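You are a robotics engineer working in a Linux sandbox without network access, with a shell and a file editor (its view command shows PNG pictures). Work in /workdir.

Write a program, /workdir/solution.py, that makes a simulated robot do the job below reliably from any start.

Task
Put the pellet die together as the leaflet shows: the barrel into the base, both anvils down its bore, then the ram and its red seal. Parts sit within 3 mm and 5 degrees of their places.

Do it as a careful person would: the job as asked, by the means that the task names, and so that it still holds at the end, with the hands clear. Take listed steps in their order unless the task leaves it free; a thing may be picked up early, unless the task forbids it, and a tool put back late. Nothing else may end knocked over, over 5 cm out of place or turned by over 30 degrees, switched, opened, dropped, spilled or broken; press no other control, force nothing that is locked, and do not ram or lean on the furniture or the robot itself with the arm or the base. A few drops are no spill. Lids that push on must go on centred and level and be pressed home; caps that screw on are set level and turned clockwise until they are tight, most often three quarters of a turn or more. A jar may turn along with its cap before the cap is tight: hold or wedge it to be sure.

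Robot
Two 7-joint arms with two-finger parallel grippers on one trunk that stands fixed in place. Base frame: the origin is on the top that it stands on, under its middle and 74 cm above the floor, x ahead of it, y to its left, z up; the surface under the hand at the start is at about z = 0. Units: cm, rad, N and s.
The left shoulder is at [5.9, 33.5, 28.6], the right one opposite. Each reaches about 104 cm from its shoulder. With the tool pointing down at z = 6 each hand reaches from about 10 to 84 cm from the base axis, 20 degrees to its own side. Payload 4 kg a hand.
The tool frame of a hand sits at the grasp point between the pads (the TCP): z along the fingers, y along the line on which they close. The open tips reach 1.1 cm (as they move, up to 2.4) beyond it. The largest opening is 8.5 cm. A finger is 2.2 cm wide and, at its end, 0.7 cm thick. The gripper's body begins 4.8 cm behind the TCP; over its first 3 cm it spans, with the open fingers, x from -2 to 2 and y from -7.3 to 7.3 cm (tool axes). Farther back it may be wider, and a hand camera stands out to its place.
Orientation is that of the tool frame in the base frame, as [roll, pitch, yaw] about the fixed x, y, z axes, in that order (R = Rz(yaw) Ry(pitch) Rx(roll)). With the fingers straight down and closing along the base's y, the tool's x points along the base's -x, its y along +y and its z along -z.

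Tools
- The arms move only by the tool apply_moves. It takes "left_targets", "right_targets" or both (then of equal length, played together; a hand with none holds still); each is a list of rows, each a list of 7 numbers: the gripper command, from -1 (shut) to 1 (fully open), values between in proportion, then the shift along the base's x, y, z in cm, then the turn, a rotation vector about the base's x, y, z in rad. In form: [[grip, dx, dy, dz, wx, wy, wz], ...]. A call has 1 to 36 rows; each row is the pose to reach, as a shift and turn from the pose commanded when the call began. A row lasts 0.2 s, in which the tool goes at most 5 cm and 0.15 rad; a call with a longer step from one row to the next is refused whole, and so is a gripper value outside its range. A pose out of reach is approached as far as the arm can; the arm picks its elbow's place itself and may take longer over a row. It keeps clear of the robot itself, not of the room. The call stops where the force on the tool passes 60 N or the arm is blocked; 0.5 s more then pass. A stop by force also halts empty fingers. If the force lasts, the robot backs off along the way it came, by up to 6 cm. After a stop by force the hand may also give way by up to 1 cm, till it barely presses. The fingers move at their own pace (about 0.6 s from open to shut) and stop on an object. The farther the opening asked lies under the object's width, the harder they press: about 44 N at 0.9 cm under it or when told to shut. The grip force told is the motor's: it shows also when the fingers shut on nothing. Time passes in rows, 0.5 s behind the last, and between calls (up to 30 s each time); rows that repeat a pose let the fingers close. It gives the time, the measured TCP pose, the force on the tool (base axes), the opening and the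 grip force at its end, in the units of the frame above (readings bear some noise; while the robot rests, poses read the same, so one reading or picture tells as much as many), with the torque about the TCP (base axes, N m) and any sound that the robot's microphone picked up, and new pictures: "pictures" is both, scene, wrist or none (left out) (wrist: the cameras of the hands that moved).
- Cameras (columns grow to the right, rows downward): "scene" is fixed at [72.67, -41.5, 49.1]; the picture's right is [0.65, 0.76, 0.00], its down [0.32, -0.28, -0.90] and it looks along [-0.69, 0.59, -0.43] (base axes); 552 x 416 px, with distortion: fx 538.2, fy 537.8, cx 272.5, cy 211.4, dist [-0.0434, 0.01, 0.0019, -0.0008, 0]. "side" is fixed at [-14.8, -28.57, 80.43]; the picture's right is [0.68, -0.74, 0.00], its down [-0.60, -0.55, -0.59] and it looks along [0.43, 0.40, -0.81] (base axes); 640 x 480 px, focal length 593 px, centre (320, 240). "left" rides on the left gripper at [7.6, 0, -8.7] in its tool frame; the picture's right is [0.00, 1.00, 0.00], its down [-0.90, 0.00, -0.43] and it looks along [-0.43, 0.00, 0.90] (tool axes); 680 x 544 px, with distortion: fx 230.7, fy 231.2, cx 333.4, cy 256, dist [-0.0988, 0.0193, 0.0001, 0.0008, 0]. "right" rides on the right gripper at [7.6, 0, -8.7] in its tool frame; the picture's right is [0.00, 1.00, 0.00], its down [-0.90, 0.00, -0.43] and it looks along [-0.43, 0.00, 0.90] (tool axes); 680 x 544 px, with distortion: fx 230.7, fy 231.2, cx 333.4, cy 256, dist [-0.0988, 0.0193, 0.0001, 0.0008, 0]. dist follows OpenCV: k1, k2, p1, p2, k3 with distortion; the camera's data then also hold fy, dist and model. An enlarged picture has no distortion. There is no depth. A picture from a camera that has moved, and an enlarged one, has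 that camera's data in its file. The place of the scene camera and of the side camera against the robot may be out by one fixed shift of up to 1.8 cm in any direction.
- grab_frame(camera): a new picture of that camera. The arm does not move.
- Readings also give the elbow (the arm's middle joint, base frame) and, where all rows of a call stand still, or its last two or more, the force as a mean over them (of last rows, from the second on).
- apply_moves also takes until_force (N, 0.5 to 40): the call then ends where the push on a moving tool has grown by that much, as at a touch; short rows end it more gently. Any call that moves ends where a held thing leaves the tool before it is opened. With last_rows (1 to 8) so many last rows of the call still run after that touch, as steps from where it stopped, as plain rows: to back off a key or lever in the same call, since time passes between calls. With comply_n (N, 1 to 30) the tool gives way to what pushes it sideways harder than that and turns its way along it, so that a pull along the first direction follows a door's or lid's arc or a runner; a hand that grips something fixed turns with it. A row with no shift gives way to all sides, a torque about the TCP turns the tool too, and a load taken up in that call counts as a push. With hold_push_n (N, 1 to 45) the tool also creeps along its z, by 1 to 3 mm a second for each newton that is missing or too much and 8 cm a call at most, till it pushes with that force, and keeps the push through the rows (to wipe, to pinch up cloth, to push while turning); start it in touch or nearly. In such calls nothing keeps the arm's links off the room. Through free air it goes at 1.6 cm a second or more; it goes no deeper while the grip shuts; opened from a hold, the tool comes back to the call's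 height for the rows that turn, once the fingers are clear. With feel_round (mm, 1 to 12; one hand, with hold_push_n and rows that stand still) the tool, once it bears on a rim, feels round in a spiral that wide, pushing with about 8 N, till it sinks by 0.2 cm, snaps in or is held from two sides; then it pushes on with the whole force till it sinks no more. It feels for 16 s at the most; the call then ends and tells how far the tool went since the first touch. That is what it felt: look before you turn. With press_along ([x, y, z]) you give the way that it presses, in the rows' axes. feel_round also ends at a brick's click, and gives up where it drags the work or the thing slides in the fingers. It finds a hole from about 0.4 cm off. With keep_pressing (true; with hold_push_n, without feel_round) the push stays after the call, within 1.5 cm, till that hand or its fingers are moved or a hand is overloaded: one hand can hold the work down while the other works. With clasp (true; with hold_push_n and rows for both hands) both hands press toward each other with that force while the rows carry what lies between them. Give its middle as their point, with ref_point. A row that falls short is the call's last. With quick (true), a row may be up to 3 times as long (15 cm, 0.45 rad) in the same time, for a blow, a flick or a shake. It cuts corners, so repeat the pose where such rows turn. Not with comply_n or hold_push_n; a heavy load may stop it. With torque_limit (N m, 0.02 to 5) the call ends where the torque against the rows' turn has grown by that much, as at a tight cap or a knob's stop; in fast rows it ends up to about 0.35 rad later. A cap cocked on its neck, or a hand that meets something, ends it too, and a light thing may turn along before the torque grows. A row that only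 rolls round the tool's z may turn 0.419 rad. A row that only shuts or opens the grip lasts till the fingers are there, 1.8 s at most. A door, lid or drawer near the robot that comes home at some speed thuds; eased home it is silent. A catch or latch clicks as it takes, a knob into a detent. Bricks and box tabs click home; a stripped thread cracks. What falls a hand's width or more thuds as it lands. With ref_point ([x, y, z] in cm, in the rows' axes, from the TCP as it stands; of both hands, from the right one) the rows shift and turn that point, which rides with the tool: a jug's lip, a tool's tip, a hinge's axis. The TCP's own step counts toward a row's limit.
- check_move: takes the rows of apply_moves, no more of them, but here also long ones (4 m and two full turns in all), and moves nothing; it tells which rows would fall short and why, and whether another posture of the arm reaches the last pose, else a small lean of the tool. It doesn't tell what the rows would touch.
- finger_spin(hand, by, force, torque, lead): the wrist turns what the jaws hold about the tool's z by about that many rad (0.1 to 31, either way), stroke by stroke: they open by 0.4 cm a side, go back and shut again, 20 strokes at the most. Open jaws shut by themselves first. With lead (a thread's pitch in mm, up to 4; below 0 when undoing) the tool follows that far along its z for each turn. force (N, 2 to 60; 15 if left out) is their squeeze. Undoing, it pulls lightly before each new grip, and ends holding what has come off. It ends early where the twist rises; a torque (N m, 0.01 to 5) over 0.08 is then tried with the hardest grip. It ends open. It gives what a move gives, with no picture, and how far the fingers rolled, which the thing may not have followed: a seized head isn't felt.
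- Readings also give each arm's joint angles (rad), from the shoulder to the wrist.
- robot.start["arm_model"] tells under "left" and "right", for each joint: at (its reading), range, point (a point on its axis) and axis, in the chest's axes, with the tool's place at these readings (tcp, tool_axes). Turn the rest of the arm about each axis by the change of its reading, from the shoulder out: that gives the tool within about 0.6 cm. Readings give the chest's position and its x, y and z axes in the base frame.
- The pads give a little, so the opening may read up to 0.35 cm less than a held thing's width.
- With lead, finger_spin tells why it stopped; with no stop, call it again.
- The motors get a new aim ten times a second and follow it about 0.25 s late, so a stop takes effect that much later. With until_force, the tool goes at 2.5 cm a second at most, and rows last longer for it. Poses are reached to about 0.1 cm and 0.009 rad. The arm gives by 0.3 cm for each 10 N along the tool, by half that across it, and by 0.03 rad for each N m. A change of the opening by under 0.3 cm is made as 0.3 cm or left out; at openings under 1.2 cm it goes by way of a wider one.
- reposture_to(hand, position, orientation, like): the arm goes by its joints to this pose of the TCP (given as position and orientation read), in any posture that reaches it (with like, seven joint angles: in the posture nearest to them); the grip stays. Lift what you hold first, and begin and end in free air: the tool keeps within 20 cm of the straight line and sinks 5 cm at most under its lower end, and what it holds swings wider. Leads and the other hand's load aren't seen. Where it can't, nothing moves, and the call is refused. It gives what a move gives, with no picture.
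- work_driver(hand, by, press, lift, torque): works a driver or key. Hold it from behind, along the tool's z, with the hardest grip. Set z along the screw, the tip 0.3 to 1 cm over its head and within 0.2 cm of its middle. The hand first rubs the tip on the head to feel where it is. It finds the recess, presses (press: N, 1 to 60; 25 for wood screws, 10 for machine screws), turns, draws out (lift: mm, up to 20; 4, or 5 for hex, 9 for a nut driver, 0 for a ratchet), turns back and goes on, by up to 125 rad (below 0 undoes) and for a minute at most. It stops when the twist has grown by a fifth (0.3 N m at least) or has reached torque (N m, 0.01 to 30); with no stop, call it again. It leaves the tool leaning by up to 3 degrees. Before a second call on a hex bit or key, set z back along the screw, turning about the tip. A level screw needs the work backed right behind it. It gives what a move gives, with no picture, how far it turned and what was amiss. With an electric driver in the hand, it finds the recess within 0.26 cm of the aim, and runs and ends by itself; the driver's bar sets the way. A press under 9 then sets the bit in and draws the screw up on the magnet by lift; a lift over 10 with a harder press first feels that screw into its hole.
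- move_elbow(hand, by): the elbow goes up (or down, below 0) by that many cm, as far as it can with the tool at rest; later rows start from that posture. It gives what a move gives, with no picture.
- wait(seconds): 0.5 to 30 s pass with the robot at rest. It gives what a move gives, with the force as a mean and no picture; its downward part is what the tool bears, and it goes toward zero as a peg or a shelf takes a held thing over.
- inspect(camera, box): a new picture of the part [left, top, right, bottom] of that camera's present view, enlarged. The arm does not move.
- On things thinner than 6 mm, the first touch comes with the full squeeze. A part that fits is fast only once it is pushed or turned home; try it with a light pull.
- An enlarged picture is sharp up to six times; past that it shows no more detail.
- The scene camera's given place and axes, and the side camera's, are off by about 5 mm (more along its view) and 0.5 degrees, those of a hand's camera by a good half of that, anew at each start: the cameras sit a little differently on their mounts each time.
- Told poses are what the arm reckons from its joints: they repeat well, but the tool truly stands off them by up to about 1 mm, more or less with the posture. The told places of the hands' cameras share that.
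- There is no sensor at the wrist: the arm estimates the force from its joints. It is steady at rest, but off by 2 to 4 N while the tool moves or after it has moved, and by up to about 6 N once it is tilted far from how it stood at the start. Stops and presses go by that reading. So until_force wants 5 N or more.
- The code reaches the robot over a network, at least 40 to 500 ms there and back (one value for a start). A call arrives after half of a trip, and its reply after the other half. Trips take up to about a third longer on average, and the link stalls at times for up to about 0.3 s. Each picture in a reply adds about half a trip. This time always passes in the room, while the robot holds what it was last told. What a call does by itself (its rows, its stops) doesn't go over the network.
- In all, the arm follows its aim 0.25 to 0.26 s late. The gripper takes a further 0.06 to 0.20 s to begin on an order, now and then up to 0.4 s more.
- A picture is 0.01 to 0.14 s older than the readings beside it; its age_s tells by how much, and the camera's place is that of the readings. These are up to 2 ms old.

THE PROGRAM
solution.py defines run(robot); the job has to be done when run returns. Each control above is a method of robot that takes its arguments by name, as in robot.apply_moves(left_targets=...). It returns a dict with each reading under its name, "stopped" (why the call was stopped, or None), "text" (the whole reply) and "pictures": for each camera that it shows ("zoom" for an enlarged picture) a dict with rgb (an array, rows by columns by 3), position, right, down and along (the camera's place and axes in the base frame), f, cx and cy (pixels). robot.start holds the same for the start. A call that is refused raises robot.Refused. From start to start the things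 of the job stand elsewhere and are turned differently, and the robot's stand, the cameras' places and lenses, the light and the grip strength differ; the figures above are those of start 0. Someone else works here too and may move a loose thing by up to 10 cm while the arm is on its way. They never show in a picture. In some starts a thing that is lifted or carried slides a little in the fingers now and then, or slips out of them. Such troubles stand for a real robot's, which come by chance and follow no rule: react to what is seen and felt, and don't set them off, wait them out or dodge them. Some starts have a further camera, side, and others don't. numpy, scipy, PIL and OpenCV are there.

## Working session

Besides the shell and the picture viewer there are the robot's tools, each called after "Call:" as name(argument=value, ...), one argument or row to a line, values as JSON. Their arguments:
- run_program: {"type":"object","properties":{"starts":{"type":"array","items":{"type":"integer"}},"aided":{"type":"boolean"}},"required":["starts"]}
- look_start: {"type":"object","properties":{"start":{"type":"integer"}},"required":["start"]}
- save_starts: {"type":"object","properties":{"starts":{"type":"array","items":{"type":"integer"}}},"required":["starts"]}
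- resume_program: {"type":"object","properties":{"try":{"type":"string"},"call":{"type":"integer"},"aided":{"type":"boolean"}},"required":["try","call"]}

Start 0 reads:
clock: 0.0
left_position: [42.49, 17.58, 27.53]
left_orientation: [3.141, 0.0, -3.141]
left_contact_force: [0.0, 0.0, 0.0]
left_wrist_torque: [0.0, 0.0, 0.0]
left_opening: 8.52
left_gripper_force: 0.1
left_joint angles: [-0.127, 0.319, -0.698, 1.665, 0.215, 1.236, 2.525]
left_elbow: [18.59, 35.3, 68.69]
right_position: [43.85, -13.66, 32.63]
right_orientation: [3.142, 0.0, -3.14]
right_contact_force: [0.0, 0.0, 0.0]
right_wrist_torque: [0.0, 0.0, 0.0]
right_opening: 8.52
right_gripper_force: 0.0
right_joint angles: [-0.026, 0.36, -0.719, 1.449, 0.236, 1.422, 2.449]
right_elbow: [20.41, -34.09, 68.09]
chest position: [0.01, 0.01, 28.57]
chest axes: [[1.0, 0.0, 0.0], [0.0, 1.0, 0.0], [0.0, 0.0, 1.0]]
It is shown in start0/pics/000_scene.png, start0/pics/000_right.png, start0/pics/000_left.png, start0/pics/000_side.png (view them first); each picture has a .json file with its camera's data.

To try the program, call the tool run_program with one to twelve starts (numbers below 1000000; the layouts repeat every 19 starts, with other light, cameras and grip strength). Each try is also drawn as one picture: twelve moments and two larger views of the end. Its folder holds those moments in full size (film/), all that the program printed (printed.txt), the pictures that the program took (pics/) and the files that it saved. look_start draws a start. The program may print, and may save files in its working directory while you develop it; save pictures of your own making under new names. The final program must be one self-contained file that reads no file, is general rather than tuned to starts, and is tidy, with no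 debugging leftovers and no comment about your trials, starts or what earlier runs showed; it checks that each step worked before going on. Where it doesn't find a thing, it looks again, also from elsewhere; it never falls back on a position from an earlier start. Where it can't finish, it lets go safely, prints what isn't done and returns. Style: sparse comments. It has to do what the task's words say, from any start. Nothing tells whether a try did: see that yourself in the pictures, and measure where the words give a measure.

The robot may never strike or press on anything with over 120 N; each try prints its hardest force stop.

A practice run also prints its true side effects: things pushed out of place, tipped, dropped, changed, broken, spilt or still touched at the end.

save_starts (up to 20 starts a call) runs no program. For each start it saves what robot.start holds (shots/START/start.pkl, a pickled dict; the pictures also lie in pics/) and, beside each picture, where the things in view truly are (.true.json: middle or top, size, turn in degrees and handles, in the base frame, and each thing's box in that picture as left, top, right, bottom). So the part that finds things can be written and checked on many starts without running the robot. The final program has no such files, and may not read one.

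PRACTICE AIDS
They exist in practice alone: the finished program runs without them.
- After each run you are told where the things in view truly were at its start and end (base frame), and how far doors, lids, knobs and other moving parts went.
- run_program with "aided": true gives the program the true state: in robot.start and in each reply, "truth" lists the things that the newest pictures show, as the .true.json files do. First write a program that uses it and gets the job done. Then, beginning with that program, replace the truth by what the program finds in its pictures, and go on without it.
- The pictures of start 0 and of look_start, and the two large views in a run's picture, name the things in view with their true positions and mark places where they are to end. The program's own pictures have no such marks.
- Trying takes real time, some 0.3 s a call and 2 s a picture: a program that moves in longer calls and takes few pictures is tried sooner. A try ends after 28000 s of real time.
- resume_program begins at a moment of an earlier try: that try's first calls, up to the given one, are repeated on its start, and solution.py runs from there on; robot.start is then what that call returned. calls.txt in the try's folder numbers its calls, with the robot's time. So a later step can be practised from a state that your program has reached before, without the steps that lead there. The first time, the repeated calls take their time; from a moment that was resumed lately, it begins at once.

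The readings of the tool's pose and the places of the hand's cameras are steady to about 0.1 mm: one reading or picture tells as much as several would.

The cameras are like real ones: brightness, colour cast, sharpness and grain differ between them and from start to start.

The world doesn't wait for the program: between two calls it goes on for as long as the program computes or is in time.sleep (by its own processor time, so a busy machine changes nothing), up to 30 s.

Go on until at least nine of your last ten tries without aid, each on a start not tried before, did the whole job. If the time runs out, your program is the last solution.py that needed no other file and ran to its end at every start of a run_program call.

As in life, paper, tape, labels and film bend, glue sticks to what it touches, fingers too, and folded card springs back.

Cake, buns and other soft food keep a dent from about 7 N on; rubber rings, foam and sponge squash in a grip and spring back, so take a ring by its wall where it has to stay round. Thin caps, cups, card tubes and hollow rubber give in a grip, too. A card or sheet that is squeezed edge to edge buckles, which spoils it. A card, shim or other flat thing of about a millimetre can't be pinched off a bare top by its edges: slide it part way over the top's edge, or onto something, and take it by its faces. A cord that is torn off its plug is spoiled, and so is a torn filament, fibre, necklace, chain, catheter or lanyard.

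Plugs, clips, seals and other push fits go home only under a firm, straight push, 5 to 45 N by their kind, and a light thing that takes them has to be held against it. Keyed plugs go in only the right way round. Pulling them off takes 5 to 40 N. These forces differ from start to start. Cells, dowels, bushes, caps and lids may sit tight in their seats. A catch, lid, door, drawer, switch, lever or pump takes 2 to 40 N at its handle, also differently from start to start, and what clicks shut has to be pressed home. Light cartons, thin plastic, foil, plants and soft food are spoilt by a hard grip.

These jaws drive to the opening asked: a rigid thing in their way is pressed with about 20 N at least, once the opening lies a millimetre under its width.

```bash
cd /workdir; ls -laR . | head -60; cat start0/pics/*.json; nproc; free -g; python3 -c "import cv2, numpy, scipy; print(cv2.__version__, numpy.__version__, scipy.__version__)"
```

```text
.:
total 16
drwxr-xr-x  4 agent agent 4096 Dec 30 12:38 .
drwxr-xr-x 22 root  root  4096 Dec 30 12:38 ..
drwxr-xr-x  2 agent agent 4096 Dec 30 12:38 pics
drwxr-xr-x  3 agent agent 4096 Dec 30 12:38 start0

./pics:
total 8
drwxr-xr-x 2 agent agent 4096 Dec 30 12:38 .
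drwxr-xr-x 4 agent agent 4096 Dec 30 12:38 ..

./start0:
total 12
drwxr-xr-x 3 agent agent 4096 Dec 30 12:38 .
drwxr-xr-x 4 agent agent 4096 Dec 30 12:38 ..
drwxr-xr-x 2 agent agent 4096 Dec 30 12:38 pics

./start0/pics:
total 1772
drwxr-xr-x 2 agent agent   4096 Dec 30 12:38 .
drwxr-xr-x 3 agent agent   4096 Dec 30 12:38 ..
-rw-r--r-- 1 agent agent    271 Jan  1  1970 000_left.json
-rw-r--r-- 1 agent agent 452857 Jan  1  1970 000_left.png
-rw-r--r-- 1 agent agent    269 Jan  1  1970 000_right.json
-rw-r--r-- 1 agent agent 545914 Jan  1  1970 000_right.png
-rw-r--r-- 1 agent agent    269 Jan  1  1970 000_scene.json
-rw-r--r-- 1 agent agent 364037 Jan  1  1970 000_scene.png
-rw-r--r-- 1 agent agent    195 Jan  1  1970 000_side.json
-rw-r--r-- 1 agent agent 419280 Jan  1  1970 000_side.png
{"position": [34.93, 17.55, 36.16], "right": [-0.0001, 1.0, 0.0007], "down": [0.9028, -0.0002, 0.4301], "along": [0.4301, 0.0006, -0.9028], "f": 230.7, "cx": 333.4, "cy": 256.0, "fy": 231.2, "dist": [-0.0988, 0.0193, 0.0001, 0.0008, 0], "model": "radial", "age_s": 0.018}{"position": [36.17, -13.65, 41.32], "right": [-0.0016, 1.0, 0.0007], "down": [0.903, 0.0011, 0.4296], "along": [0.4296, 0.0014, -0.903], "f": 230.7, "cx": 333.4, "cy": 256.0, "fy": 231.2, "dist": [-0.0988, 0.0193, 0.0001, 0.0008, 0], "model": "radial", "age_s": 0.025}{"position": [72.67, -41.5, 49.1], "right": [0.6521, 0.7581, 0.0], "down": [0.3248, -0.2794, -0.9036], "along": [-0.685, 0.5892, -0.4284], "f": 538.2, "cx": 272.5, "cy": 211.4, "fy": 537.8, "dist": [-0.0434, 0.01, 0.0019, -0.0008, 0], "model": "radial", "age_s": 0.045}{"position": [-14.8, -28.57, 80.43], "right": [0.6769, -0.7361, 0.0], "down": [-0.5965, -0.5485, -0.586], "along": [0.4313, 0.3966, -0.8103], "f": 593.3, "cx": 320.0, "cy": 240.0, "age_s": 0.056}2
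               total        used        free      shared  buff/cache   available
Mem:               3           0           3           0           0           3
Swap:              0           0           0
4.12.0 2.3.5 1.16.1
```

View /workdir/start0/pics/000_scene.png

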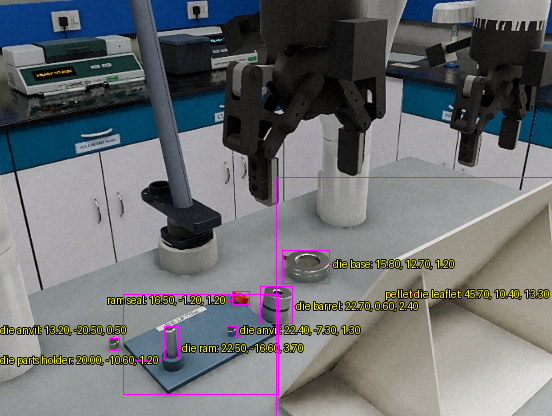

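View /workdir/start0/pics/000_right.png

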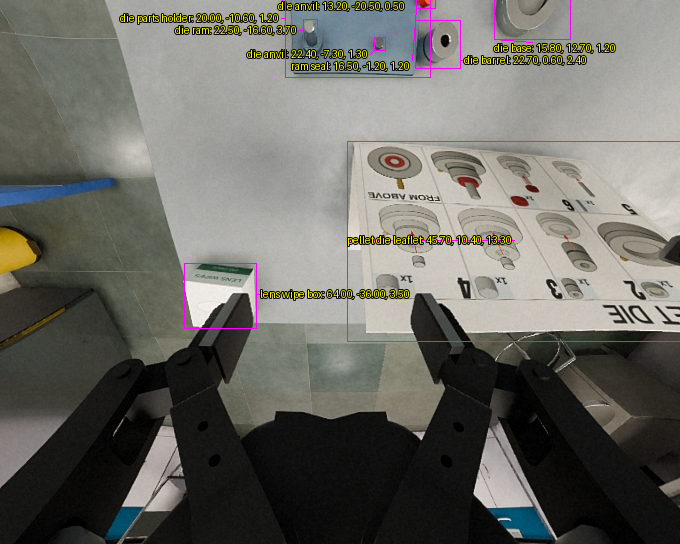

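View /workdir/start0/pics/000_left.png

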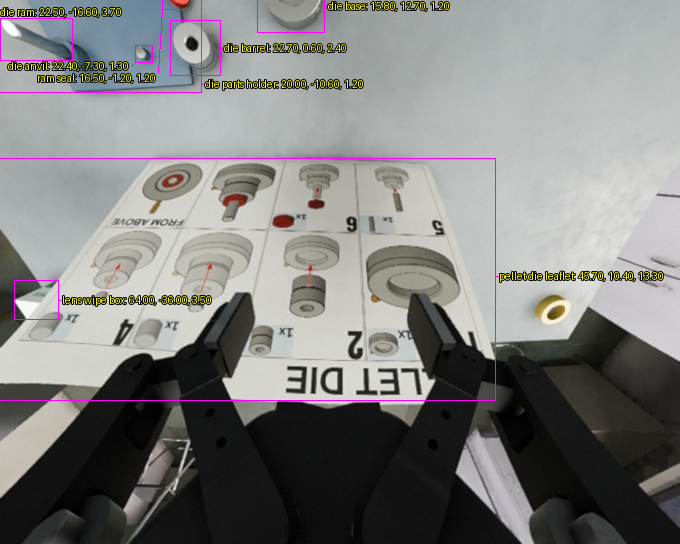

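View /workdir/start0/pics/000_side.png

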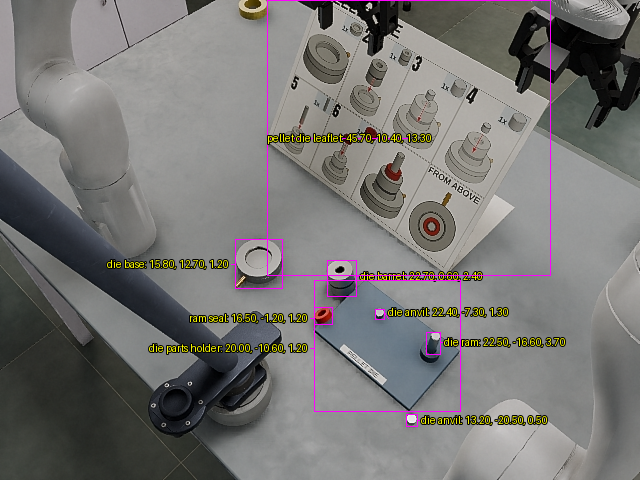

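Call:
save_starts(
  starts=[0,1,2,3,4,5,6,7,8,9,10,11,12,13,14,15,16,17,18],
)

```text
shots/0: start.pkl, pics/000_scene.true.json, pics/000_right.true.json, pics/000_left.true.json, pics/000_side.true.json
shots/1: start.pkl, pics/000_scene.true.json, pics/000_right.true.json, pics/000_left.true.json, pics/000_side.true.json
shots/2: start.pkl, pics/000_scene.true.json, pics/000_right.true.json, pics/000_left.true.json, pics/000_side.true.json
shots/3: start.pkl, pics/000_scene.true.json, pics/000_right.true.json, pics/000_left.true.json, pics/000_side.true.json
shots/4: start.pkl, pics/000_scene.true.json, pics/000_right.true.json, pics/000_left.true.json, pics/000_side.true.json
shots/5: start.pkl, pics/000_scene.true.json, pics/000_right.true.json, pics/000_left.true.json, pics/000_side.true.json
shots/6: start.pkl, pics/000_scene.true.json, pics/000_right.true.json, pics/000_left.true.json, pics/000_side.true.json
shots/7: start.pkl, pics/000_scene.true.json, pics/000_right.true.json, pics/000_left.true.json, pics/000_side.true.json
shots/8: start.pkl, pics/000_scene.true.json, pics/000_right.true.json, pics/000_left.true.json, pics/000_side.true.json
shots/9: start.pkl, pics/000_scene.true.json, pics/000_right.true.json, pics/000_left.true.json, pics/000_side.true.json
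shots/10: start.pkl, pics/000_scene.true.json, pics/000_right.true.json, pics/000_left.true.json, pics/000_side.true.json
shots/11: start.pkl, pics/000_scene.true.json, pics/000_right.true.json, pics/000_left.true.json, pics/000_side.true.json
shots/12: start.pkl, pics/000_scene.true.json, pics/000_right.true.json, pics/000_left.true.json, pics/000_side.true.json
shots/13: start.pkl, pics/000_scene.true.json, pics/000_right.true.json, pics/000_left.true.json, pics/000_side.true.json
shots/14: start.pkl, pics/000_scene.true.json, pics/000_right.true.json, pics/000_left.true.json, pics/000_side.true.json
shots/15: start.pkl, pics/000_scene.true.json, pics/000_right.true.json, pics/000_left.true.json, pics/000_side.true.json
shots/16: start.pkl, pics/000_scene.true.json, pics/000_right.true.json, pics/000_left.true.json, pics/000_side.true.json
shots/17: start.pkl, pics/000_scene.true.json, pics/000_right.true.json, pics/000_left.true.json, pics/000_side.true.json
shots/18: start.pkl, pics/000_scene.true.json, pics/000_right.true.json, pics/000_left.true.json, pics/000_side.true.json
```

```bash
cd /workdir; ls shots/0 shots/0/pics; cat shots/0/pics/000_scene.true.json; echo; python3 -c "
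import pickle
s=pickle.load(open('shots/0/start.pkl','rb'))
for k,v in s.items():
    if k=='pictures':
        for c,p in v.items(): print(c,{a:(b if a!='rgb' else b.shape) for a,b in p.items()})
    else: print(k,':',v)
"
```

```text
shots/0:
pics
start.pkl

shots/0/pics:
000_left.json
000_left.png
000_left.true.json
000_right.json
000_right.png
000_right.true.json
000_scene.json
000_scene.png
000_scene.true.json
000_side.json
000_side.png
000_side.true.json
{"time_s": 0.0, "things": [{"name": "die base", "centre": [15.8, 12.7, 1.2], "size": [7.2, 9.2, 2.4], "yaw": 96.0, "tilt": 0, "foot_top_z": [0.0, 2.4], "box": [282, 250, 329, 283]}, {"name": "die barrel", "centre": [22.7, 0.6, 2.4], "size": [4.0, 4.0, 4.0], "yaw": -104.0, "tilt": 13, "foot_top_z": [-0.1, 4.8], "box": [260, 286, 292, 323]}, {"name": "die anvil", "centre": [22.4, -7.3, 1.3], "size": [1.3, 1.3, 1.0], "yaw": -128.0, "tilt": 0, "foot_top_z": [0.8, 1.8], "box": [227, 326, 236, 337]}, {"name": "die anvil", "centre": [13.2, -20.5, 0.5], "size": [1.3, 1.3, 1.0], "yaw": 96.0, "tilt": 0, "foot_top_z": [0.0, 1.0], "box": [109, 338, 119, 350]}, {"name": "die ram", "centre": [22.5, -16.6, 3.7], "size": [1.3, 1.3, 5.8], "yaw": -90.0, "tilt": 0, "foot_top_z": [0.8, 6.6], "box": [164, 326, 178, 359]}, {"name": "ram seal", "centre": [16.5, -1.2, 1.2], "size": [2.6, 2.6, 1.0], "yaw": -69.0, "tilt": 37, "foot_top_z": [-0.2, 2.6], "box": [232, 291, 249, 304]}, {"name": "pellet die leaflet", "centre": [45.7, 10.4, 13.3], "size": [42.0, 19.3, 26.5], "yaw": -92.0, "tilt": 0, "foot_top_z": [0.0, 26.5], "box": [276, 177, 556, 428]}, {"name": "die parts holder", "centre": [20.0, -10.6, 1.2], "size": [18.0, 12.0, 2.4], "yaw": -90.0, "tilt": 0, "foot_top_z": [0.0, 2.4], "box": [123, 294, 278, 394]}, {"name": "lens wipe box",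 "centre": [64.0, -36.0, 3.5], "size": [11.0, 11.0, 7.0], "yaw": -97.0, "tilt": 0, "foot_top_z": [0.0, 7.0]}]}
stopped : None
text : clock: 0.0
left_position: [42.49, 17.58, 27.53]
left_orientation: [3.141, 0.0, -3.141]
left_contact_force: [0.0, 0.0, 0.0]
left_wrist_torque: [0.0, 0.0, 0.0]
left_opening: 8.52
left_gripper_force: 0.1
left_joint angles: [-0.127, 0.319, -0.698, 1.665, 0.215, 1.236, 2.525]
left_elbow: [18.59, 35.3, 68.69]
right_position: [43.85, -13.66, 32.63]
right_orientation: [3.142, 0.0, -3.14]
right_contact_force: [0.0, 0.0, 0.0]
right_wrist_torque: [0.0, 0.0, 0.0]
right_opening: 8.52
right_gripper_force: 0.0
right_joint angles: [-0.026, 0.36, -0.719, 1.449, 0.236, 1.422, 2.449]
right_elbow: [20.41, -34.09, 68.09]
chest position: [0.01, 0.01, 28.57]
chest axes: [[1.0, 0.0, 0.0], [0.0, 1.0, 0.0], [0.0, 0.0, 1.0]]
clock : 0.0
left_position : [42.49, 17.58, 27.53]
left_orientation : [3.141, 0.0, -3.141]
left_contact_force : [0.0, 0.0, 0.0]
left_wrist_torque : [0.0, 0.0, 0.0]
left_opening : 8.52
left_gripper_force : 0.1
left_joint angles : [-0.127, 0.319, -0.698, 1.665, 0.215, 1.236, 2.525]
left_elbow : [18.59, 35.3, 68.69]
right_position : [43.85, -13.66, 32.63]
right_orientation : [3.142, 0.0, -3.14]
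right_contact_force : [0.0, 0.0, 0.0]
right_wrist_torque : [0.0, 0.0, 0.0]
right_opening : 8.52
right_gripper_force : 0.0
right_joint angles : [-0.026, 0.36, -0.719, 1.449, 0.236, 1.422, 2.449]
right_elbow : [20.41, -34.09, 68.09]
chest position : [0.01, 0.01, 28.57]
chest axes : [[1.0, 0.0, 0.0], [0.0, 1.0, 0.0], [0.0, 0.0, 1.0]]
scene {'position': array([ 72.67, -41.5 ,  49.1 ]), 'right': array([0.6521, 0.7581, 0.    ]), 'down': array([ 0.3248, -0.2794, -0.9036]), 'along': array([-0.685 ,  0.5892, -0.4284]), 'f': 538.2, 'cx': 272.5, 'cy': 211.4, 'fy': 537.8, 'dist': array([-0.0434,  0.01  ,  0.0019, -0.0008,  0.    ]), 'model': 'radial', 'age_s': 0.045, 'rgb': (416, 552, 3)}
right {'position': array([ 36.17, -13.65,  41.32]), 'right': array([-1.6e-03,  1.0e+00,  7.0e-04]), 'down': array([0.903 , 0.0011, 0.4296]), 'along': array([ 0.4296,  0.0014, -0.903 ]), 'f': 230.7, 'cx': 333.4, 'cy': 256.0, 'fy': 231.2, 'dist': array([-0.0988,  0.0193,  0.0001,  0.0008,  0.    ]), 'model': 'radial', 'age_s': 0.025, 'rgb': (544, 680, 3)}
left {'position': array([34.93, 17.55, 36.16]), 'right': array([-1.e-04,  1.e+00,  7.e-04]), 'down': array([ 9.028e-01, -2.000e-04,  4.301e-01]), 'along': array([ 4.301e-01,  6.000e-04, -9.028e-01]), 'f': 230.7, 'cx': 333.4, 'cy': 256.0, 'fy': 231.2, 'dist': array([-0.0988,  0.0193,  0.0001,  0.0008,  0.    ]), 'model': 'radial', 'age_s': 0.018, 'rgb': (544, 680, 3)}
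side {'position': array([-14.8 , -28.57,  80.43]), 'right': array([ 0.6769, -0.7361,  0.    ]), 'down': array([-0.5965, -0.5485, -0.586 ]), 'along': array([ 0.4313,  0.3966, -0.8103]), 'f': 593.3, 'cx': 320.0, 'cy': 240.0, 'age_s': 0.056, 'rgb': (480, 640, 3)}
arm_model : {'left': {'at': [-0.12706, 0.31852, -0.69743, 1.66487, 0.2145, 1.23639, 2.52532], 'range': [[-3.05433, 3.05433], [-2.19911, 2.19911], [-3.05433, 3.05433], [0.03491, 2.53073], [-3.05433, 3.05433], [-2.04204, 2.04204], [-3.05433, 3.05433]], 'point': [[6.0, 33.0, -12.83], [5.93, 33.53, 0.0], [12.39, 35.0, 19.98], [18.6, 35.3, 40.09], [34.34, 23.38, 33.38], [42.49, 17.59, 29.9], [42.48, 17.57, 13.15]], 'axis': [[0.0, 0.0, -1.0], [-0.1267, 0.9919, 0.0], [0.3107, 0.0397, 0.9497], [0.5079, 0.8376, -0.2011], [0.7707, -0.5461, -0.3283], [0.5781, 0.816, -0.0001], [0.0, -0.0001, -1.0]], 'slides': [False, False, False, False, False, False, False], 'tcp': [42.48, 17.57, -1.05], 'tool_axes': [[-1.0, 0.0002, 0.0], [0.0002, 1.0, -0.0001], [0.0, -0.0001, -1.0]]}, 'right': {'at': [-0.02688, 0.35971, -0.71838, 1.44845, 0.23614, 1.42192, 2.44782], 'range': [[-3.05433, 3.05433], [-2.19911, 2.19911], [-3.05433, 3.05433], [0.03491, 2.53073], [-3.05433, 3.05433], [-2.04204, 2.04204], [-3.05433, 3.05433]], 'point': [[6.0, -33.0, -12.83], [5.99, -33.54, 0.0], [13.37, -34.37, 19.7], [20.39, -34.08, 39.53], [35.85, -20.4, 36.58], [43.88, -13.68, 35.0], [43.86, -13.66, 18.26]], 'axis': [[0.0, 0.0, 1.0], [0.0269, 0.9996, 0.0], [-0.3519, 0.0095, -0.936], [-0.5956, 0.7691, 0.2317], [-0.7596, -0.6331, 0.1488], [-0.6402, 0.7682, 0.0003], [0.0006, 0.0001, 1.0]], 'slides': [False, False, False, False, False, False, False], 'tcp': [43.85, -13.66, 4.05], 'tool_axes': [[-1.0, -0.001, 0.0006], [-0.001, 1.0, -0.0001], [-0.0006, -0.0001, -1.0]]}}
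```

```bash
cd /workdir; python3 -c "
import json,glob,pickle
for i in range(19):
    s=pickle.load(open(f'shots/{i}/start.pkl','rb'))
    print('---',i,list(s['pictures']),s['left_position'],s['right_position'],s['chest position'], s['pictures']['scene']['position'], s['pictures'].get('side',{}).get('position'))
    seen={}
    for f in glob.glob(f'shots/{i}/pics/*.true.json'):
        for t in json.load(open(f))['things']:
            seen[(t['name'],tuple(t['centre']))]=t
    for k in sorted(seen):
        t=seen[k]; print('   ',t['name'],t['centre'],t['size'],t['yaw'],t['tilt'],t['foot_top_z'],{a:b for a,b in t.items() if a not in ('name','centre','size','yaw','tilt','foot_top_z','box')} or '')
"
```

```text
--- 0 ['scene', 'right', 'left', 'side'] [42.49, 17.58, 27.53] [43.85, -13.66, 32.63] [0.01, 0.01, 28.57] [ 72.67 -41.5   49.1 ] [-14.8  -28.57  80.43]
    die anvil [13.2, -20.5, 0.5] [1.3, 1.3, 1.0] 96.0 0 [0.0, 1.0] 
    die anvil [22.4, -7.3, 1.3] [1.3, 1.3, 1.0] -128.0 0 [0.8, 1.8] 
    die barrel [22.7, 0.6, 2.4] [4.0, 4.0, 4.0] -104.0 13 [-0.1, 4.8] 
    die base [15.8, 12.7, 1.2] [7.2, 9.2, 2.4] 96.0 0 [0.0, 2.4] 
    die parts holder [20.0, -10.6, 1.2] [18.0, 12.0, 2.4] -90.0 0 [0.0, 2.4] 
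    die ram [22.5, -16.6, 3.7] [1.3, 1.3, 5.8] -90.0 0 [0.8, 6.6] 
    lens wipe box [64.0, -36.0, 3.5] [11.0, 11.0, 7.0] -97.0 0 [0.0, 7.0] 
    pellet die leaflet [45.7, 10.4, 13.3] [42.0, 19.3, 26.5] -92.0 0 [0.0, 26.5] 
    ram seal [16.5, -1.2, 1.2] [2.6, 2.6, 1.0] -69.0 37 [-0.2, 2.6] 
--- 1 ['scene', 'right', 'left', 'side'] [42.41, 17.75, 30.44] [43.11, -15.95, 31.1] [0.02, -0.0, 28.57] [ 52.66 -65.6   31.2 ] [-57.96  93.45 112.27]
    die anvil [9.6, -24.2, 0.5] [1.3, 1.3, 1.0] -73.0 0 [0.0, 1.0] 
    die anvil [21.3, -10.1, 1.3] [1.3, 1.3, 1.0] -32.0 0 [0.8, 1.8] 
    die barrel [12.8, -6.6, 2.8] [4.0, 4.0, 4.0] 93.0 0 [0.8, 4.8] 
    die base [15.8, 13.9, 1.2] [7.2, 9.2, 2.4] -26.0 0 [0.0, 2.4] 
    die parts holder [16.3, -11.8, 1.2] [18.0, 12.0, 2.4] -89.0 0 [0.0, 2.4] 
    die ram [18.9, -17.7, 3.7] [1.3, 1.3, 5.8] -89.0 0 [0.8, 6.6] 
    lens wipe box [59.0, -36.0, 3.5] [11.0, 11.0, 7.0] -97.0 0 [0.0, 7.0] 
    pellet die leaflet [40.1, 11.8, 13.3] [42.0, 19.3, 26.5] -91.0 0 [0.0, 26.5] 
    ram seal [21.4, -4.9, 1.3] [2.6, 2.6, 1.0] 57.0 0 [0.8, 1.8] 
--- 2 ['scene', 'right', 'left', 'side'] [38.7, 24.77, 30.92] [44.57, -11.35, 29.64] [-0.01, 0.01, 28.58] [ 66.43 -48.38  39.18] [-20.07 -35.73  67.23]
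    die anvil [6.4, -12.6, 0.5] [1.3, 1.3, 1.0] -84.0 0 [0.0, 1.0] 
    die anvil [22.0, -14.8, 0.5] [1.3, 1.3, 1.0] -9.0 0 [0.0, 1.0] 
    die barrel [26.1, -2.9, 2.8] [4.0, 4.0, 4.0] 180.0 0 [0.8, 4.8] 
    die base [18.5, 20.0, 1.2] [7.2, 9.2, 2.4] 66.0 0 [0.0, 2.4] 
    die parts holder [21.0, -0.7, 1.2] [18.0, 12.0, 2.4] -90.0 0 [0.0, 2.4] 
    die ram [23.5, -6.8, 3.7] [1.3, 1.3, 5.8] -90.0 0 [0.8, 6.6] 
    lens wipe box [64.0, -31.0, 3.5] [11.0, 11.0, 7.0] -97.0 0 [0.0, 7.0] 
    pellet die leaflet [47.5, 20.1, 13.3] [42.0, 19.3, 26.5] -93.0 0 [0.0, 26.5] 
    ram seal [13.2, -5.1, 0.5] [2.6, 2.6, 1.0] -99.0 0 [0.0, 1.0] 
--- 3 ['scene', 'right', 'left', 'side'] [37.82, 26.17, 33.07] [44.13, -12.82, 24.52] [0.01, 0.0, 28.59] [17.71 81.35 31.44] [-11.11 -29.56  81.19]
    die anvil [14.6, -17.5, 1.3] [1.3, 1.3, 1.0] -139.0 0 [0.8, 1.8] 
    die anvil [19.8, -3.2, 1.3] [1.3, 1.3, 1.0] -125.0 0 [0.8, 1.8] 
    die barrel [18.0, -7.7, 2.8] [4.0, 4.0, 4.0] -89.0 0 [0.8, 4.8] 
    die base [24.4, 15.1, 1.2] [7.2, 9.2, 2.4] -145.0 0 [0.0, 2.4] 
    die parts holder [21.2, -11.7, 1.2] [18.0, 12.0, 2.4] -99.0 0 [0.0, 2.4] 
    die ram [22.8, -18.0, 3.7] [1.3, 1.3, 5.8] -99.0 0 [0.8, 6.6] 
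    lens wipe box [64.0, -36.0, 3.5] [11.0, 11.0, 7.0] -97.0 0 [0.0, 7.0] 
    pellet die leaflet [48.1, 11.8, 13.3] [42.0, 19.3, 26.5] -101.0 0 [0.0, 26.5] 
    ram seal [15.7, -1.9, 1.0] [2.6, 2.6, 1.0] -50.0 22 [-0.2, 2.1] 
--- 4 ['scene', 'right', 'left', 'side'] [45.48, 6.39, 27.12] [46.91, -27.45, 24.34] [-0.0, -0.0, 28.58] [ 42.75 -78.26  29.59] [-35.4   30.8   57.42]
    die anvil [8.9, -24.7, 0.5] [1.3, 1.3, 1.0] 120.0 0 [0.0, 1.0] 
    die anvil [23.0, -17.0, 1.3] [1.3, 1.3, 1.0] 12.0 0 [0.8, 1.8] 
    die barrel [12.6, -7.9, 2.5] [4.0, 4.0, 4.0] -146.0 16 [-0.2, 5.1] 
    die base [19.6, 10.6, 1.2] [7.2, 9.2, 2.4] 64.0 0 [0.0, 2.4] 
    die parts holder [20.0, -15.5, 1.2] [18.0, 12.0, 2.4] -90.0 0 [0.0, 2.4] 
    die ram [22.5, -21.5, 3.7] [1.3, 1.3, 5.8] -90.0 0 [0.8, 6.6] 
    lens wipe box [64.0, -41.0, 3.5] [11.0, 11.0, 7.0] -97.0 0 [0.0, 7.0] 
    pellet die leaflet [46.2, 7.3, 13.3] [42.0, 19.3, 26.5] -76.0 0 [0.0, 26.5] 
    ram seal [21.2, -26.5, 0.5] [2.6, 2.6, 1.0] 22.0 0 [0.0, 1.0] 
--- 5 ['scene', 'right', 'left', 'side'] [55.65, 50.59, 25.93] [36.69, -8.32, 34.63] [-0.01, 0.02, 28.57] [-30.14 -52.14  41.34] [ 25.32 -52.05  77.25]
    die anvil [8.1, -17.1, 0.5] [1.3, 1.3, 1.0] -170.0 0 [0.0, 1.0] 
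    die anvil [18.9, -11.0, 1.3] [1.3, 1.3, 1.0] 38.0 0 [0.8, 1.8] 
    die barrel [26.7, -8.2, 2.8] [4.0, 4.0, 4.0] 133.0 0 [0.8, 4.8] 
    die base [17.7, 22.4, 1.2] [7.2, 9.2, 2.4] -133.0 0 [0.0, 2.4] 
    die parts holder [20.7, -8.7, 1.2] [18.0, 12.0, 2.4] -100.0 0 [0.0, 2.4] 
    die ram [22.1, -15.0, 3.7] [1.3, 1.3, 5.8] -100.0 0 [0.8, 6.6] 
    label tape roll [64.0, 69.0, 1.0] [6.4, 6.4, 1.9] -90.0 0 [0.0, 1.9] 
    pellet die leaflet [43.8, 25.7, 13.3] [42.0, 19.3, 26.5] -83.0 0 [0.0, 26.5] 
    ram seal [23.5, 4.9, 0.5] [2.6, 2.6, 1.0] 63.0 0 [0.0, 1.0] 
--- 6 ['scene', 'right', 'left', 'side'] [44.18, 12.69, 34.17] [45.53, -29.74, 26.82] [-0.01, -0.01, 28.59] [-38.09 -61.74  47.33] [-72.81 -82.91 125.34]
    die anvil [5.5, -20.8, 0.5] [1.3, 1.3, 1.0] -49.0 0 [0.0, 1.0] 
    die anvil [11.4, -11.7, 1.3] [1.3, 1.3, 1.0] 15.0 0 [0.8, 1.8] 
    die barrel [13.9, -6.2, 2.8] [4.0, 4.0, 4.0] -137.0 0 [0.8, 4.8] 
    die base [10.2, 8.5, 1.2] [7.2, 9.2, 2.4] -83.0 0 [0.0, 2.4] 
    die parts holder [16.4, -9.5, 1.2] [18.0, 12.0, 2.4] -91.0 0 [0.0, 2.4] 
    die ram [18.8, -15.5, 3.7] [1.3, 1.3, 5.8] -91.0 0 [0.8, 6.6] 
    lens wipe box [59.0, -36.0, 3.5] [11.0, 11.0, 7.0] -97.0 0 [0.0, 7.0] 
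    pellet die leaflet [45.5, 13.5, 13.3] [42.0, 19.3, 26.5] -94.0 0 [0.0, 26.5] 
    ram seal [21.2, -9.9, 1.3] [2.6, 2.6, 1.0] -18.0 0 [0.8, 1.8] 
--- 7 ['scene', 'right', 'left', 'side'] [40.36, 55.51, 31.67] [37.59, -1.21, 31.03] [0.0, 0.01, 28.57] [-29.8  -54.98  48.85] [-13.72 -56.7  115.1 ]
    die anvil [9.9, -0.8, 1.3] [1.3, 1.3, 1.0] 134.0 0 [0.8, 1.8] 
    die anvil [10.3, -8.7, 1.3] [1.3, 1.3, 1.0] 178.0 0 [0.8, 1.8] 
    die barrel [11.4, 4.8, 2.5] [4.0, 4.0, 4.0] -78.0 18 [-0.1, 5.1] 
    die base [14.0, 20.9, 1.2] [7.2, 9.2, 2.4] -21.0 0 [0.0, 2.4] 
    die parts holder [15.0, -5.5, 1.2] [18.0, 12.0, 2.4] -90.0 0 [0.0, 2.4] 
    die ram [17.5, -11.5, 3.7] [1.3, 1.3, 5.8] -90.0 0 [0.8, 6.6] 
    label tape roll [59.0, 69.0, 1.0] [6.4, 6.4, 1.9] -90.0 0 [0.0, 1.9] 
    pellet die leaflet [37.3, 21.0, 13.3] [42.0, 19.3, 26.5] -76.0 0 [0.0, 26.5] 
    ram seal [17.1, -16.2, 0.5] [2.6, 2.6, 1.0] -148.0 0 [0.0, 1.0] 
--- 8 ['scene', 'right', 'left', 'side'] [42.91, 16.65, 28.96] [41.77, -19.21, 33.12] [-0.01, 0.01, 28.59] [ 13.85 -74.92  45.44] [-14.7   44.81  71.92]
    die anvil [13.1, -8.1, 0.5] [1.3, 1.3, 1.0] 127.0 0 [0.0, 1.0] 
    die anvil [14.7, -21.4, 0.5] [1.3, 1.3, 1.0] -179.0 0 [0.0, 1.0] 
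    die barrel [27.1, -9.7, 2.5] [4.0, 4.0, 4.0] -128.0 19 [-0.3, 5.3] 
    die base [23.9, 13.5, 1.2] [7.2, 9.2, 2.4] 80.0 0 [0.0, 2.4] 
    die parts holder [20.0, -10.5, 1.2] [18.0, 12.0, 2.4] -90.0 0 [0.0, 2.4] 
    die ram [22.5, -16.5, 3.7] [1.3, 1.3, 5.8] -90.0 0 [0.8, 6.6] 
    lens wipe box [64.0, -36.0, 3.5] [11.0, 11.0, 7.0] -97.0 0 [0.0, 7.0] 
    pellet die leaflet [48.9, 2.7, 13.3] [42.0, 19.3, 26.5] -77.0 0 [0.0, 26.5] 
    ram seal [19.2, -21.2, 0.5] [2.6, 2.6, 1.0] -1.0 0 [0.0, 1.0] 
--- 9 ['scene', 'right', 'left', 'side'] [42.06, 18.42, 35.32] [42.69, -17.08, 32.72] [-0.01, -0.0, 28.57] [ 51.93 -68.49  36.53] [-31.92  40.77  57.35]
    die anvil [6.1, -19.3, 0.5] [1.3, 1.3, 1.0] 126.0 0 [0.0, 1.0] 
    die anvil [20.4, -14.1, 1.3] [1.3, 1.3, 1.0] -175.0 0 [0.8, 1.8] 
    die barrel [21.2, -6.4, 2.8] [4.0, 4.0, 4.0] -83.0 0 [0.8, 4.8] 
    die base [24.6, 12.8, 1.2] [7.2, 9.2, 2.4] -91.0 0 [0.0, 2.4] 
    die parts holder [20.1, -12.1, 1.2] [18.0, 12.0, 2.4] -83.0 0 [0.0, 2.4] 
    die ram [23.4, -17.7, 3.7] [1.3, 1.3, 5.8] -83.0 0 [0.8, 6.6] 
    lens wipe box [64.0, -36.0, 3.5] [11.0, 11.0, 7.0] -97.0 0 [0.0, 7.0] 
    pellet die leaflet [47.8, 15.8, 13.3] [42.0, 19.3, 26.5] -69.0 0 [0.0, 26.5] 
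    ram seal [15.6, -4.5, 1.3] [2.6, 2.6, 1.0] 168.0 0 [0.8, 1.8] 
--- 10 ['scene', 'right', 'left', 'side'] [42.58, 17.29, 31.21] [50.22, -20.84, 29.81] [-0.01, -0.01, 28.58] [129.18   4.89  30.48] [127.26 -15.23 101.96]
    die anvil [51.5, 4.5, 0.5] [1.3, 1.3, 1.0] -30.0 0 [0.0, 1.0] 
    die anvil [65.8, 18.1, 1.3] [1.3, 1.3, 1.0] 26.0 0 [0.8, 1.8] 
    die barrel [49.8, 12.6, 2.8] [4.0, 4.0, 4.0] 23.0 0 [0.8, 4.8] 
    die base [40.0, -9.2, 1.2] [7.2, 9.2, 2.4] 147.0 0 [0.0, 2.4] 
    die parts holder [56.9, 14.5, 1.2] [18.0, 12.0, 2.4] 45.0 0 [0.0, 2.4] 
    die ram [59.4, 20.5, 3.7] [1.3, 1.3, 5.8] 45.0 0 [0.8, 6.6] 
    pellet die leaflet [25.3, 14.7, 13.3] [42.0, 19.3, 26.5] 36.0 0 [0.0, 26.5] 
    ram seal [58.0, 7.3, 1.3] [2.6, 2.6, 1.0] -106.0 0 [0.8, 1.8] 
--- 11 ['scene', 'right', 'left', 'side'] [45.42, 7.22, 25.42] [53.09, -42.52, 24.98] [-0.0, -0.02, 28.59] [ 59.62 -85.87  45.74] [-35.71  43.33  64.97]
    die anvil [4.8, -22.0, 0.5] [1.3, 1.3, 1.0] -34.0 0 [0.0, 1.0] 
    die anvil [21.9, -15.1, 0.5] [1.3, 1.3, 1.0] 131.0 0 [0.0, 1.0] 
    die barrel [15.5, -9.3, 2.8] [4.0, 4.0, 4.0] -88.0 0 [0.8, 4.8] 
    die base [10.4, 10.4, 1.2] [7.2, 9.2, 2.4] 135.0 0 [0.0, 2.4] 
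    die ram [16.6, -20.7, 3.7] [1.3, 1.3, 5.8] -88.0 0 [0.8, 6.6] 
    lens wipe box [59.0, -41.0, 3.5] [11.0, 11.0, 7.0] -97.0 0 [0.0, 7.0] 
    pellet die leaflet [36.8, 7.6, 13.3] [42.0, 19.3, 26.5] -89.0 0 [0.0, 26.5] 
    ram seal [13.4, -24.5, 1.0] [2.6, 2.6, 1.0] 11.0 28 [-0.1, 2.2] 
--- 12 ['scene', 'right', 'left', 'side'] [50.35, 35.41, 31.38] [43.38, -15.25, 29.0] [0.01, -0.01, 28.59] [114.7   17.72  39.64] [-25.39 -75.45 110.56]
    die anvil [23.0, 13.3, 1.3] [1.3, 1.3, 1.0] 111.0 0 [0.8, 1.8] 
    die anvil [28.1, 3.8, 0.5] [1.3, 1.3, 1.0] -19.0 0 [0.0, 1.0] 
    die barrel [7.8, 10.6, 2.5] [4.0, 4.0, 4.0] 10.0 16 [-0.2, 5.1] 
    die base [6.3, -9.1, 1.2] [7.2, 9.2, 2.4] 40.0 0 [0.0, 2.4] 
    die ram [18.7, 13.7, 3.7] [1.3, 1.3, 5.8] 42.0 0 [0.8, 6.6] 
    ram seal [14.5, -0.5, 1.3] [2.6, 2.6, 1.0] -115.0 0 [0.8, 1.8] 
--- 13 ['scene', 'right', 'left', 'side'] [39.14, 24.13, 29.25] [44.1, -13.08, 26.91] [-0.0, 0.01, 28.59] [121.31  29.12  41.61] [127.22  18.31 102.28]
    die anvil [53.4, 11.0, 1.3] [1.3, 1.3, 1.0] -132.0 0 [0.8, 1.8] 
    die anvil [64.1, 11.9, 1.3] [1.3, 1.3, 1.0] -77.0 0 [0.8, 1.8] 
    die barrel [51.4, 5.3, 2.4] [4.0, 4.0, 4.0] -85.0 15 [-0.2, 5.1] 
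    die base [47.7, -3.1, 1.2] [7.2, 9.2, 2.4] 34.0 0 [0.0, 2.4] 
    die parts holder [57.8, 14.3, 1.2] [18.0, 12.0, 2.4] 40.0 0 [0.0, 2.4] 
    die ram [60.8, 20.0, 3.7] [1.3, 1.3, 5.8] 40.0 0 [0.8, 6.6] 
    pellet die leaflet [22.8, 19.0, 13.3] [42.0, 19.3, 26.5] 37.0 0 [0.0, 26.5] 
    ram seal [60.1, 13.7, 1.3] [2.6, 2.6, 1.0] 104.0 0 [0.8, 1.8] 
--- 14 ['scene', 'right', 'left', 'side'] [43.54, 32.51, 27.61] [43.65, -14.45, 29.31] [-0.0, 0.01, 28.59] [-43.59 -36.63  47.24] [-46.39 -30.35 107.81]
    die anvil [8.8, -17.8, 0.5] [1.3, 1.3, 1.0] -107.0 0 [0.0, 1.0] 
    die anvil [15.9, -2.4, 1.3] [1.3, 1.3, 1.0] 99.0 0 [0.8, 1.8] 
    die barrel [19.3, -10.2, 2.8] [4.0, 4.0, 4.0] 84.0 0 [0.8, 4.8] 
    die base [22.8, 16.0, 1.2] [7.2, 9.2, 2.4] 69.0 0 [0.0, 2.4] 
    die parts holder [19.7, -8.9, 1.2] [18.0, 12.0, 2.4] -87.0 0 [0.0, 2.4] 
    die ram [22.5, -14.8, 3.7] [1.3, 1.3, 5.8] -87.0 0 [0.8, 6.6] 
    lens wipe box [64.0, -36.0, 3.5] [11.0, 11.0, 7.0] -97.0 0 [0.0, 7.0] 
    pellet die leaflet [44.9, 22.3, 13.3] [42.0, 19.3, 26.5] -106.0 0 [0.0, 26.5] 
    ram seal [24.8, -18.2, 1.1] [2.6, 2.6, 1.0] -174.0 28 [0.0, 2.1] 
--- 15 ['scene', 'right', 'left', 'side'] [42.0, 41.61, 26.72] [37.61, -1.29, 30.75] [-0.01, -0.01, 28.58] [ 86.51 -29.68  39.68] [-0.91 14.41 96.35]
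    die anvil [9.8, -14.5, 0.5] [1.3, 1.3, 1.0] 29.0 0 [0.0, 1.0] 
    die anvil [23.9, -7.0, 1.3] [1.3, 1.3, 1.0] 69.0 0 [0.8, 1.8] 
    die barrel [20.0, 1.6, 2.8] [4.0, 4.0, 4.0] -95.0 0 [0.8, 4.8] 
    die base [22.5, 24.2, 1.2] [7.2, 9.2, 2.4] -59.0 0 [0.0, 2.4] 
    die parts holder [20.0, -5.5, 1.2] [18.0, 12.0, 2.4] -90.0 0 [0.0, 2.4] 
    die ram [22.5, -11.5, 3.7] [1.3, 1.3, 5.8] -90.0 0 [0.8, 6.6] 
    label tape roll [64.0, 69.0, 1.0] [6.4, 6.4, 1.9] -90.0 0 [0.0, 1.9] 
    pellet die leaflet [49.5, 13.3, 13.3] [42.0, 19.3, 26.5] -75.0 0 [0.0, 26.5] 
    ram seal [26.0, -16.3, 0.5] [2.6, 2.6, 1.0] 167.0 0 [0.0, 1.0] 
--- 16 ['scene', 'right', 'left', 'side'] [37.37, 26.8, 32.15] [44.69, -10.84, 26.08] [0.01, 0.0, 28.58] [57.   83.26 48.4 ] [92.77 -7.45 83.19]
    die anvil [24.9, 26.1, 0.5] [1.3, 1.3, 1.0] -94.0 0 [0.0, 1.0] 
    die anvil [25.3, 9.9, 1.3] [1.3, 1.3, 1.0] -142.0 0 [0.8, 1.8] 
    die barrel [35.5, 17.6, 2.4] [4.0, 4.0, 4.0] -18.0 16 [-0.2, 5.1] 
    die base [51.3, 1.7, 1.2] [7.2, 9.2, 2.4] -74.0 0 [0.0, 2.4] 
    die parts holder [27.9, 14.5, 1.2] [18.0, 12.0, 2.4] 135.0 0 [0.0, 2.4] 
    die ram [21.9, 17.0, 3.7] [1.3, 1.3, 5.8] 135.0 0 [0.8, 6.6] 
    pellet die leaflet [31.0, -21.2, 13.3] [42.0, 19.3, 26.5] 120.0 0 [0.0, 26.5] 
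    ram seal [20.8, 11.8, 1.0] [2.6, 2.6, 1.0] -82.0 23 [-0.2, 2.1] 
--- 17 ['scene', 'right', 'left', 'side'] [54.38, 40.35, 27.38] [45.29, -7.85, 29.31] [-0.01, 0.0, 28.59] [ 33.73 -70.92  35.31] [-20.8  -47.19  61.  ]
    die anvil [4.2, -10.1, 0.5] [1.3, 1.3, 1.0] 147.0 0 [0.0, 1.0] 
    die anvil [20.5, -13.4, 1.3] [1.3, 1.3, 1.0] 93.0 0 [0.8, 1.8] 
    die barrel [12.4, 5.3, 2.4] [4.0, 4.0, 4.0] 84.0 14 [-0.1, 4.9] 
    die base [17.0, 24.4, 1.2] [7.2, 9.2, 2.4] 67.0 0 [0.0, 2.4] 
    die parts holder [15.0, -5.6, 1.2] [18.0, 12.0, 2.4] -90.0 0 [0.0, 2.4] 
    die ram [17.5, -11.6, 3.7] [1.3, 1.3, 5.8] -90.0 0 [0.8, 6.6] 
    label tape roll [59.0, 69.0, 1.0] [6.4, 6.4, 1.9] -90.0 0 [0.0, 1.9] 
    lens wipe box [59.0, -31.0, 3.5] [11.0, 11.0, 7.0] -97.0 0 [0.0, 7.0] 
    pellet die leaflet [38.7, 7.4, 13.3] [42.0, 19.3, 26.5] -85.0 0 [0.0, 26.5] 
    ram seal [18.2, 1.3, 1.3] [2.6, 2.6, 1.0] 89.0 0 [0.8, 1.8] 
--- 18 ['scene', 'right', 'left', 'side'] [45.72, 5.02, 27.46] [49.88, -42.78, 29.06] [-0.0, -0.0, 28.58] [-35.17  40.46  52.37] [ 76.57 -34.53  79.92]
    die anvil [9.3, -24.8, 0.5] [1.3, 1.3, 1.0] -31.0 0 [0.0, 1.0] 
    die anvil [18.6, -20.7, 1.3] [1.3, 1.3, 1.0] -40.0 0 [0.8, 1.8] 
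    die barrel [13.5, -15.4, 2.8] [4.0, 4.0, 4.0] 35.0 0 [0.8, 4.8] 
    die base [21.9, 10.9, 1.2] [7.2, 9.2, 2.4] -143.0 0 [0.0, 2.4] 
    die parts holder [18.9, -16.8, 1.2] [18.0, 12.0, 2.4] -84.0 0 [0.0, 2.4] 
    die ram [22.0, -22.5, 3.7] [1.3, 1.3, 5.8] -84.0 0 [0.8, 6.6] 
    lens wipe box [64.0, -41.0, 3.5] [11.0, 11.0, 7.0] -97.0 0 [0.0, 7.0] 
    pellet die leaflet [45.2, 0.9, 13.3] [42.0, 19.3, 26.5] -90.0 0 [0.0, 26.5] 
    ram seal [26.1, -21.4, 1.0] [2.6, 2.6, 1.0] 18.0 27 [-0.1, 2.2] 
```

```bash
cd /workdir; mkdir -p v; python3 -c "
import cv2,numpy as np
for g in range(0,19,4):
    rows=[]
    for i in range(g,min(g+4,19)):
        ims=[cv2.imread(f'shots/{i}/pics/000_{c}.png') for c in ('scene','side')]
        ims=[cv2.resize(m,(int(m.shape[1]*420/m.shape[0]),420)) for m in ims]
        r=np.hstack(ims); cv2.putText(r,str(i),(10,30),0,1,(0,255,255),2)
        r=cv2.resize(r,(1000,376))
        rows.append(r)
    while len(rows)<4: rows.append(rows[0]*0)
    cv2.imwrite(f'v/ov{g}.jpg',np.vstack([np.hstack(rows[:2]),np.hstack(rows[2:])]))
im=cv2.imread('shots/0/pics/000_side.png')
cv2.imwrite('v/leaf.png',cv2.resize(im[0:280,260:560],None,fx=3.5,fy=3.5,interpolation=cv2.INTER_CUBIC))
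"
```

```text
(no output)
```

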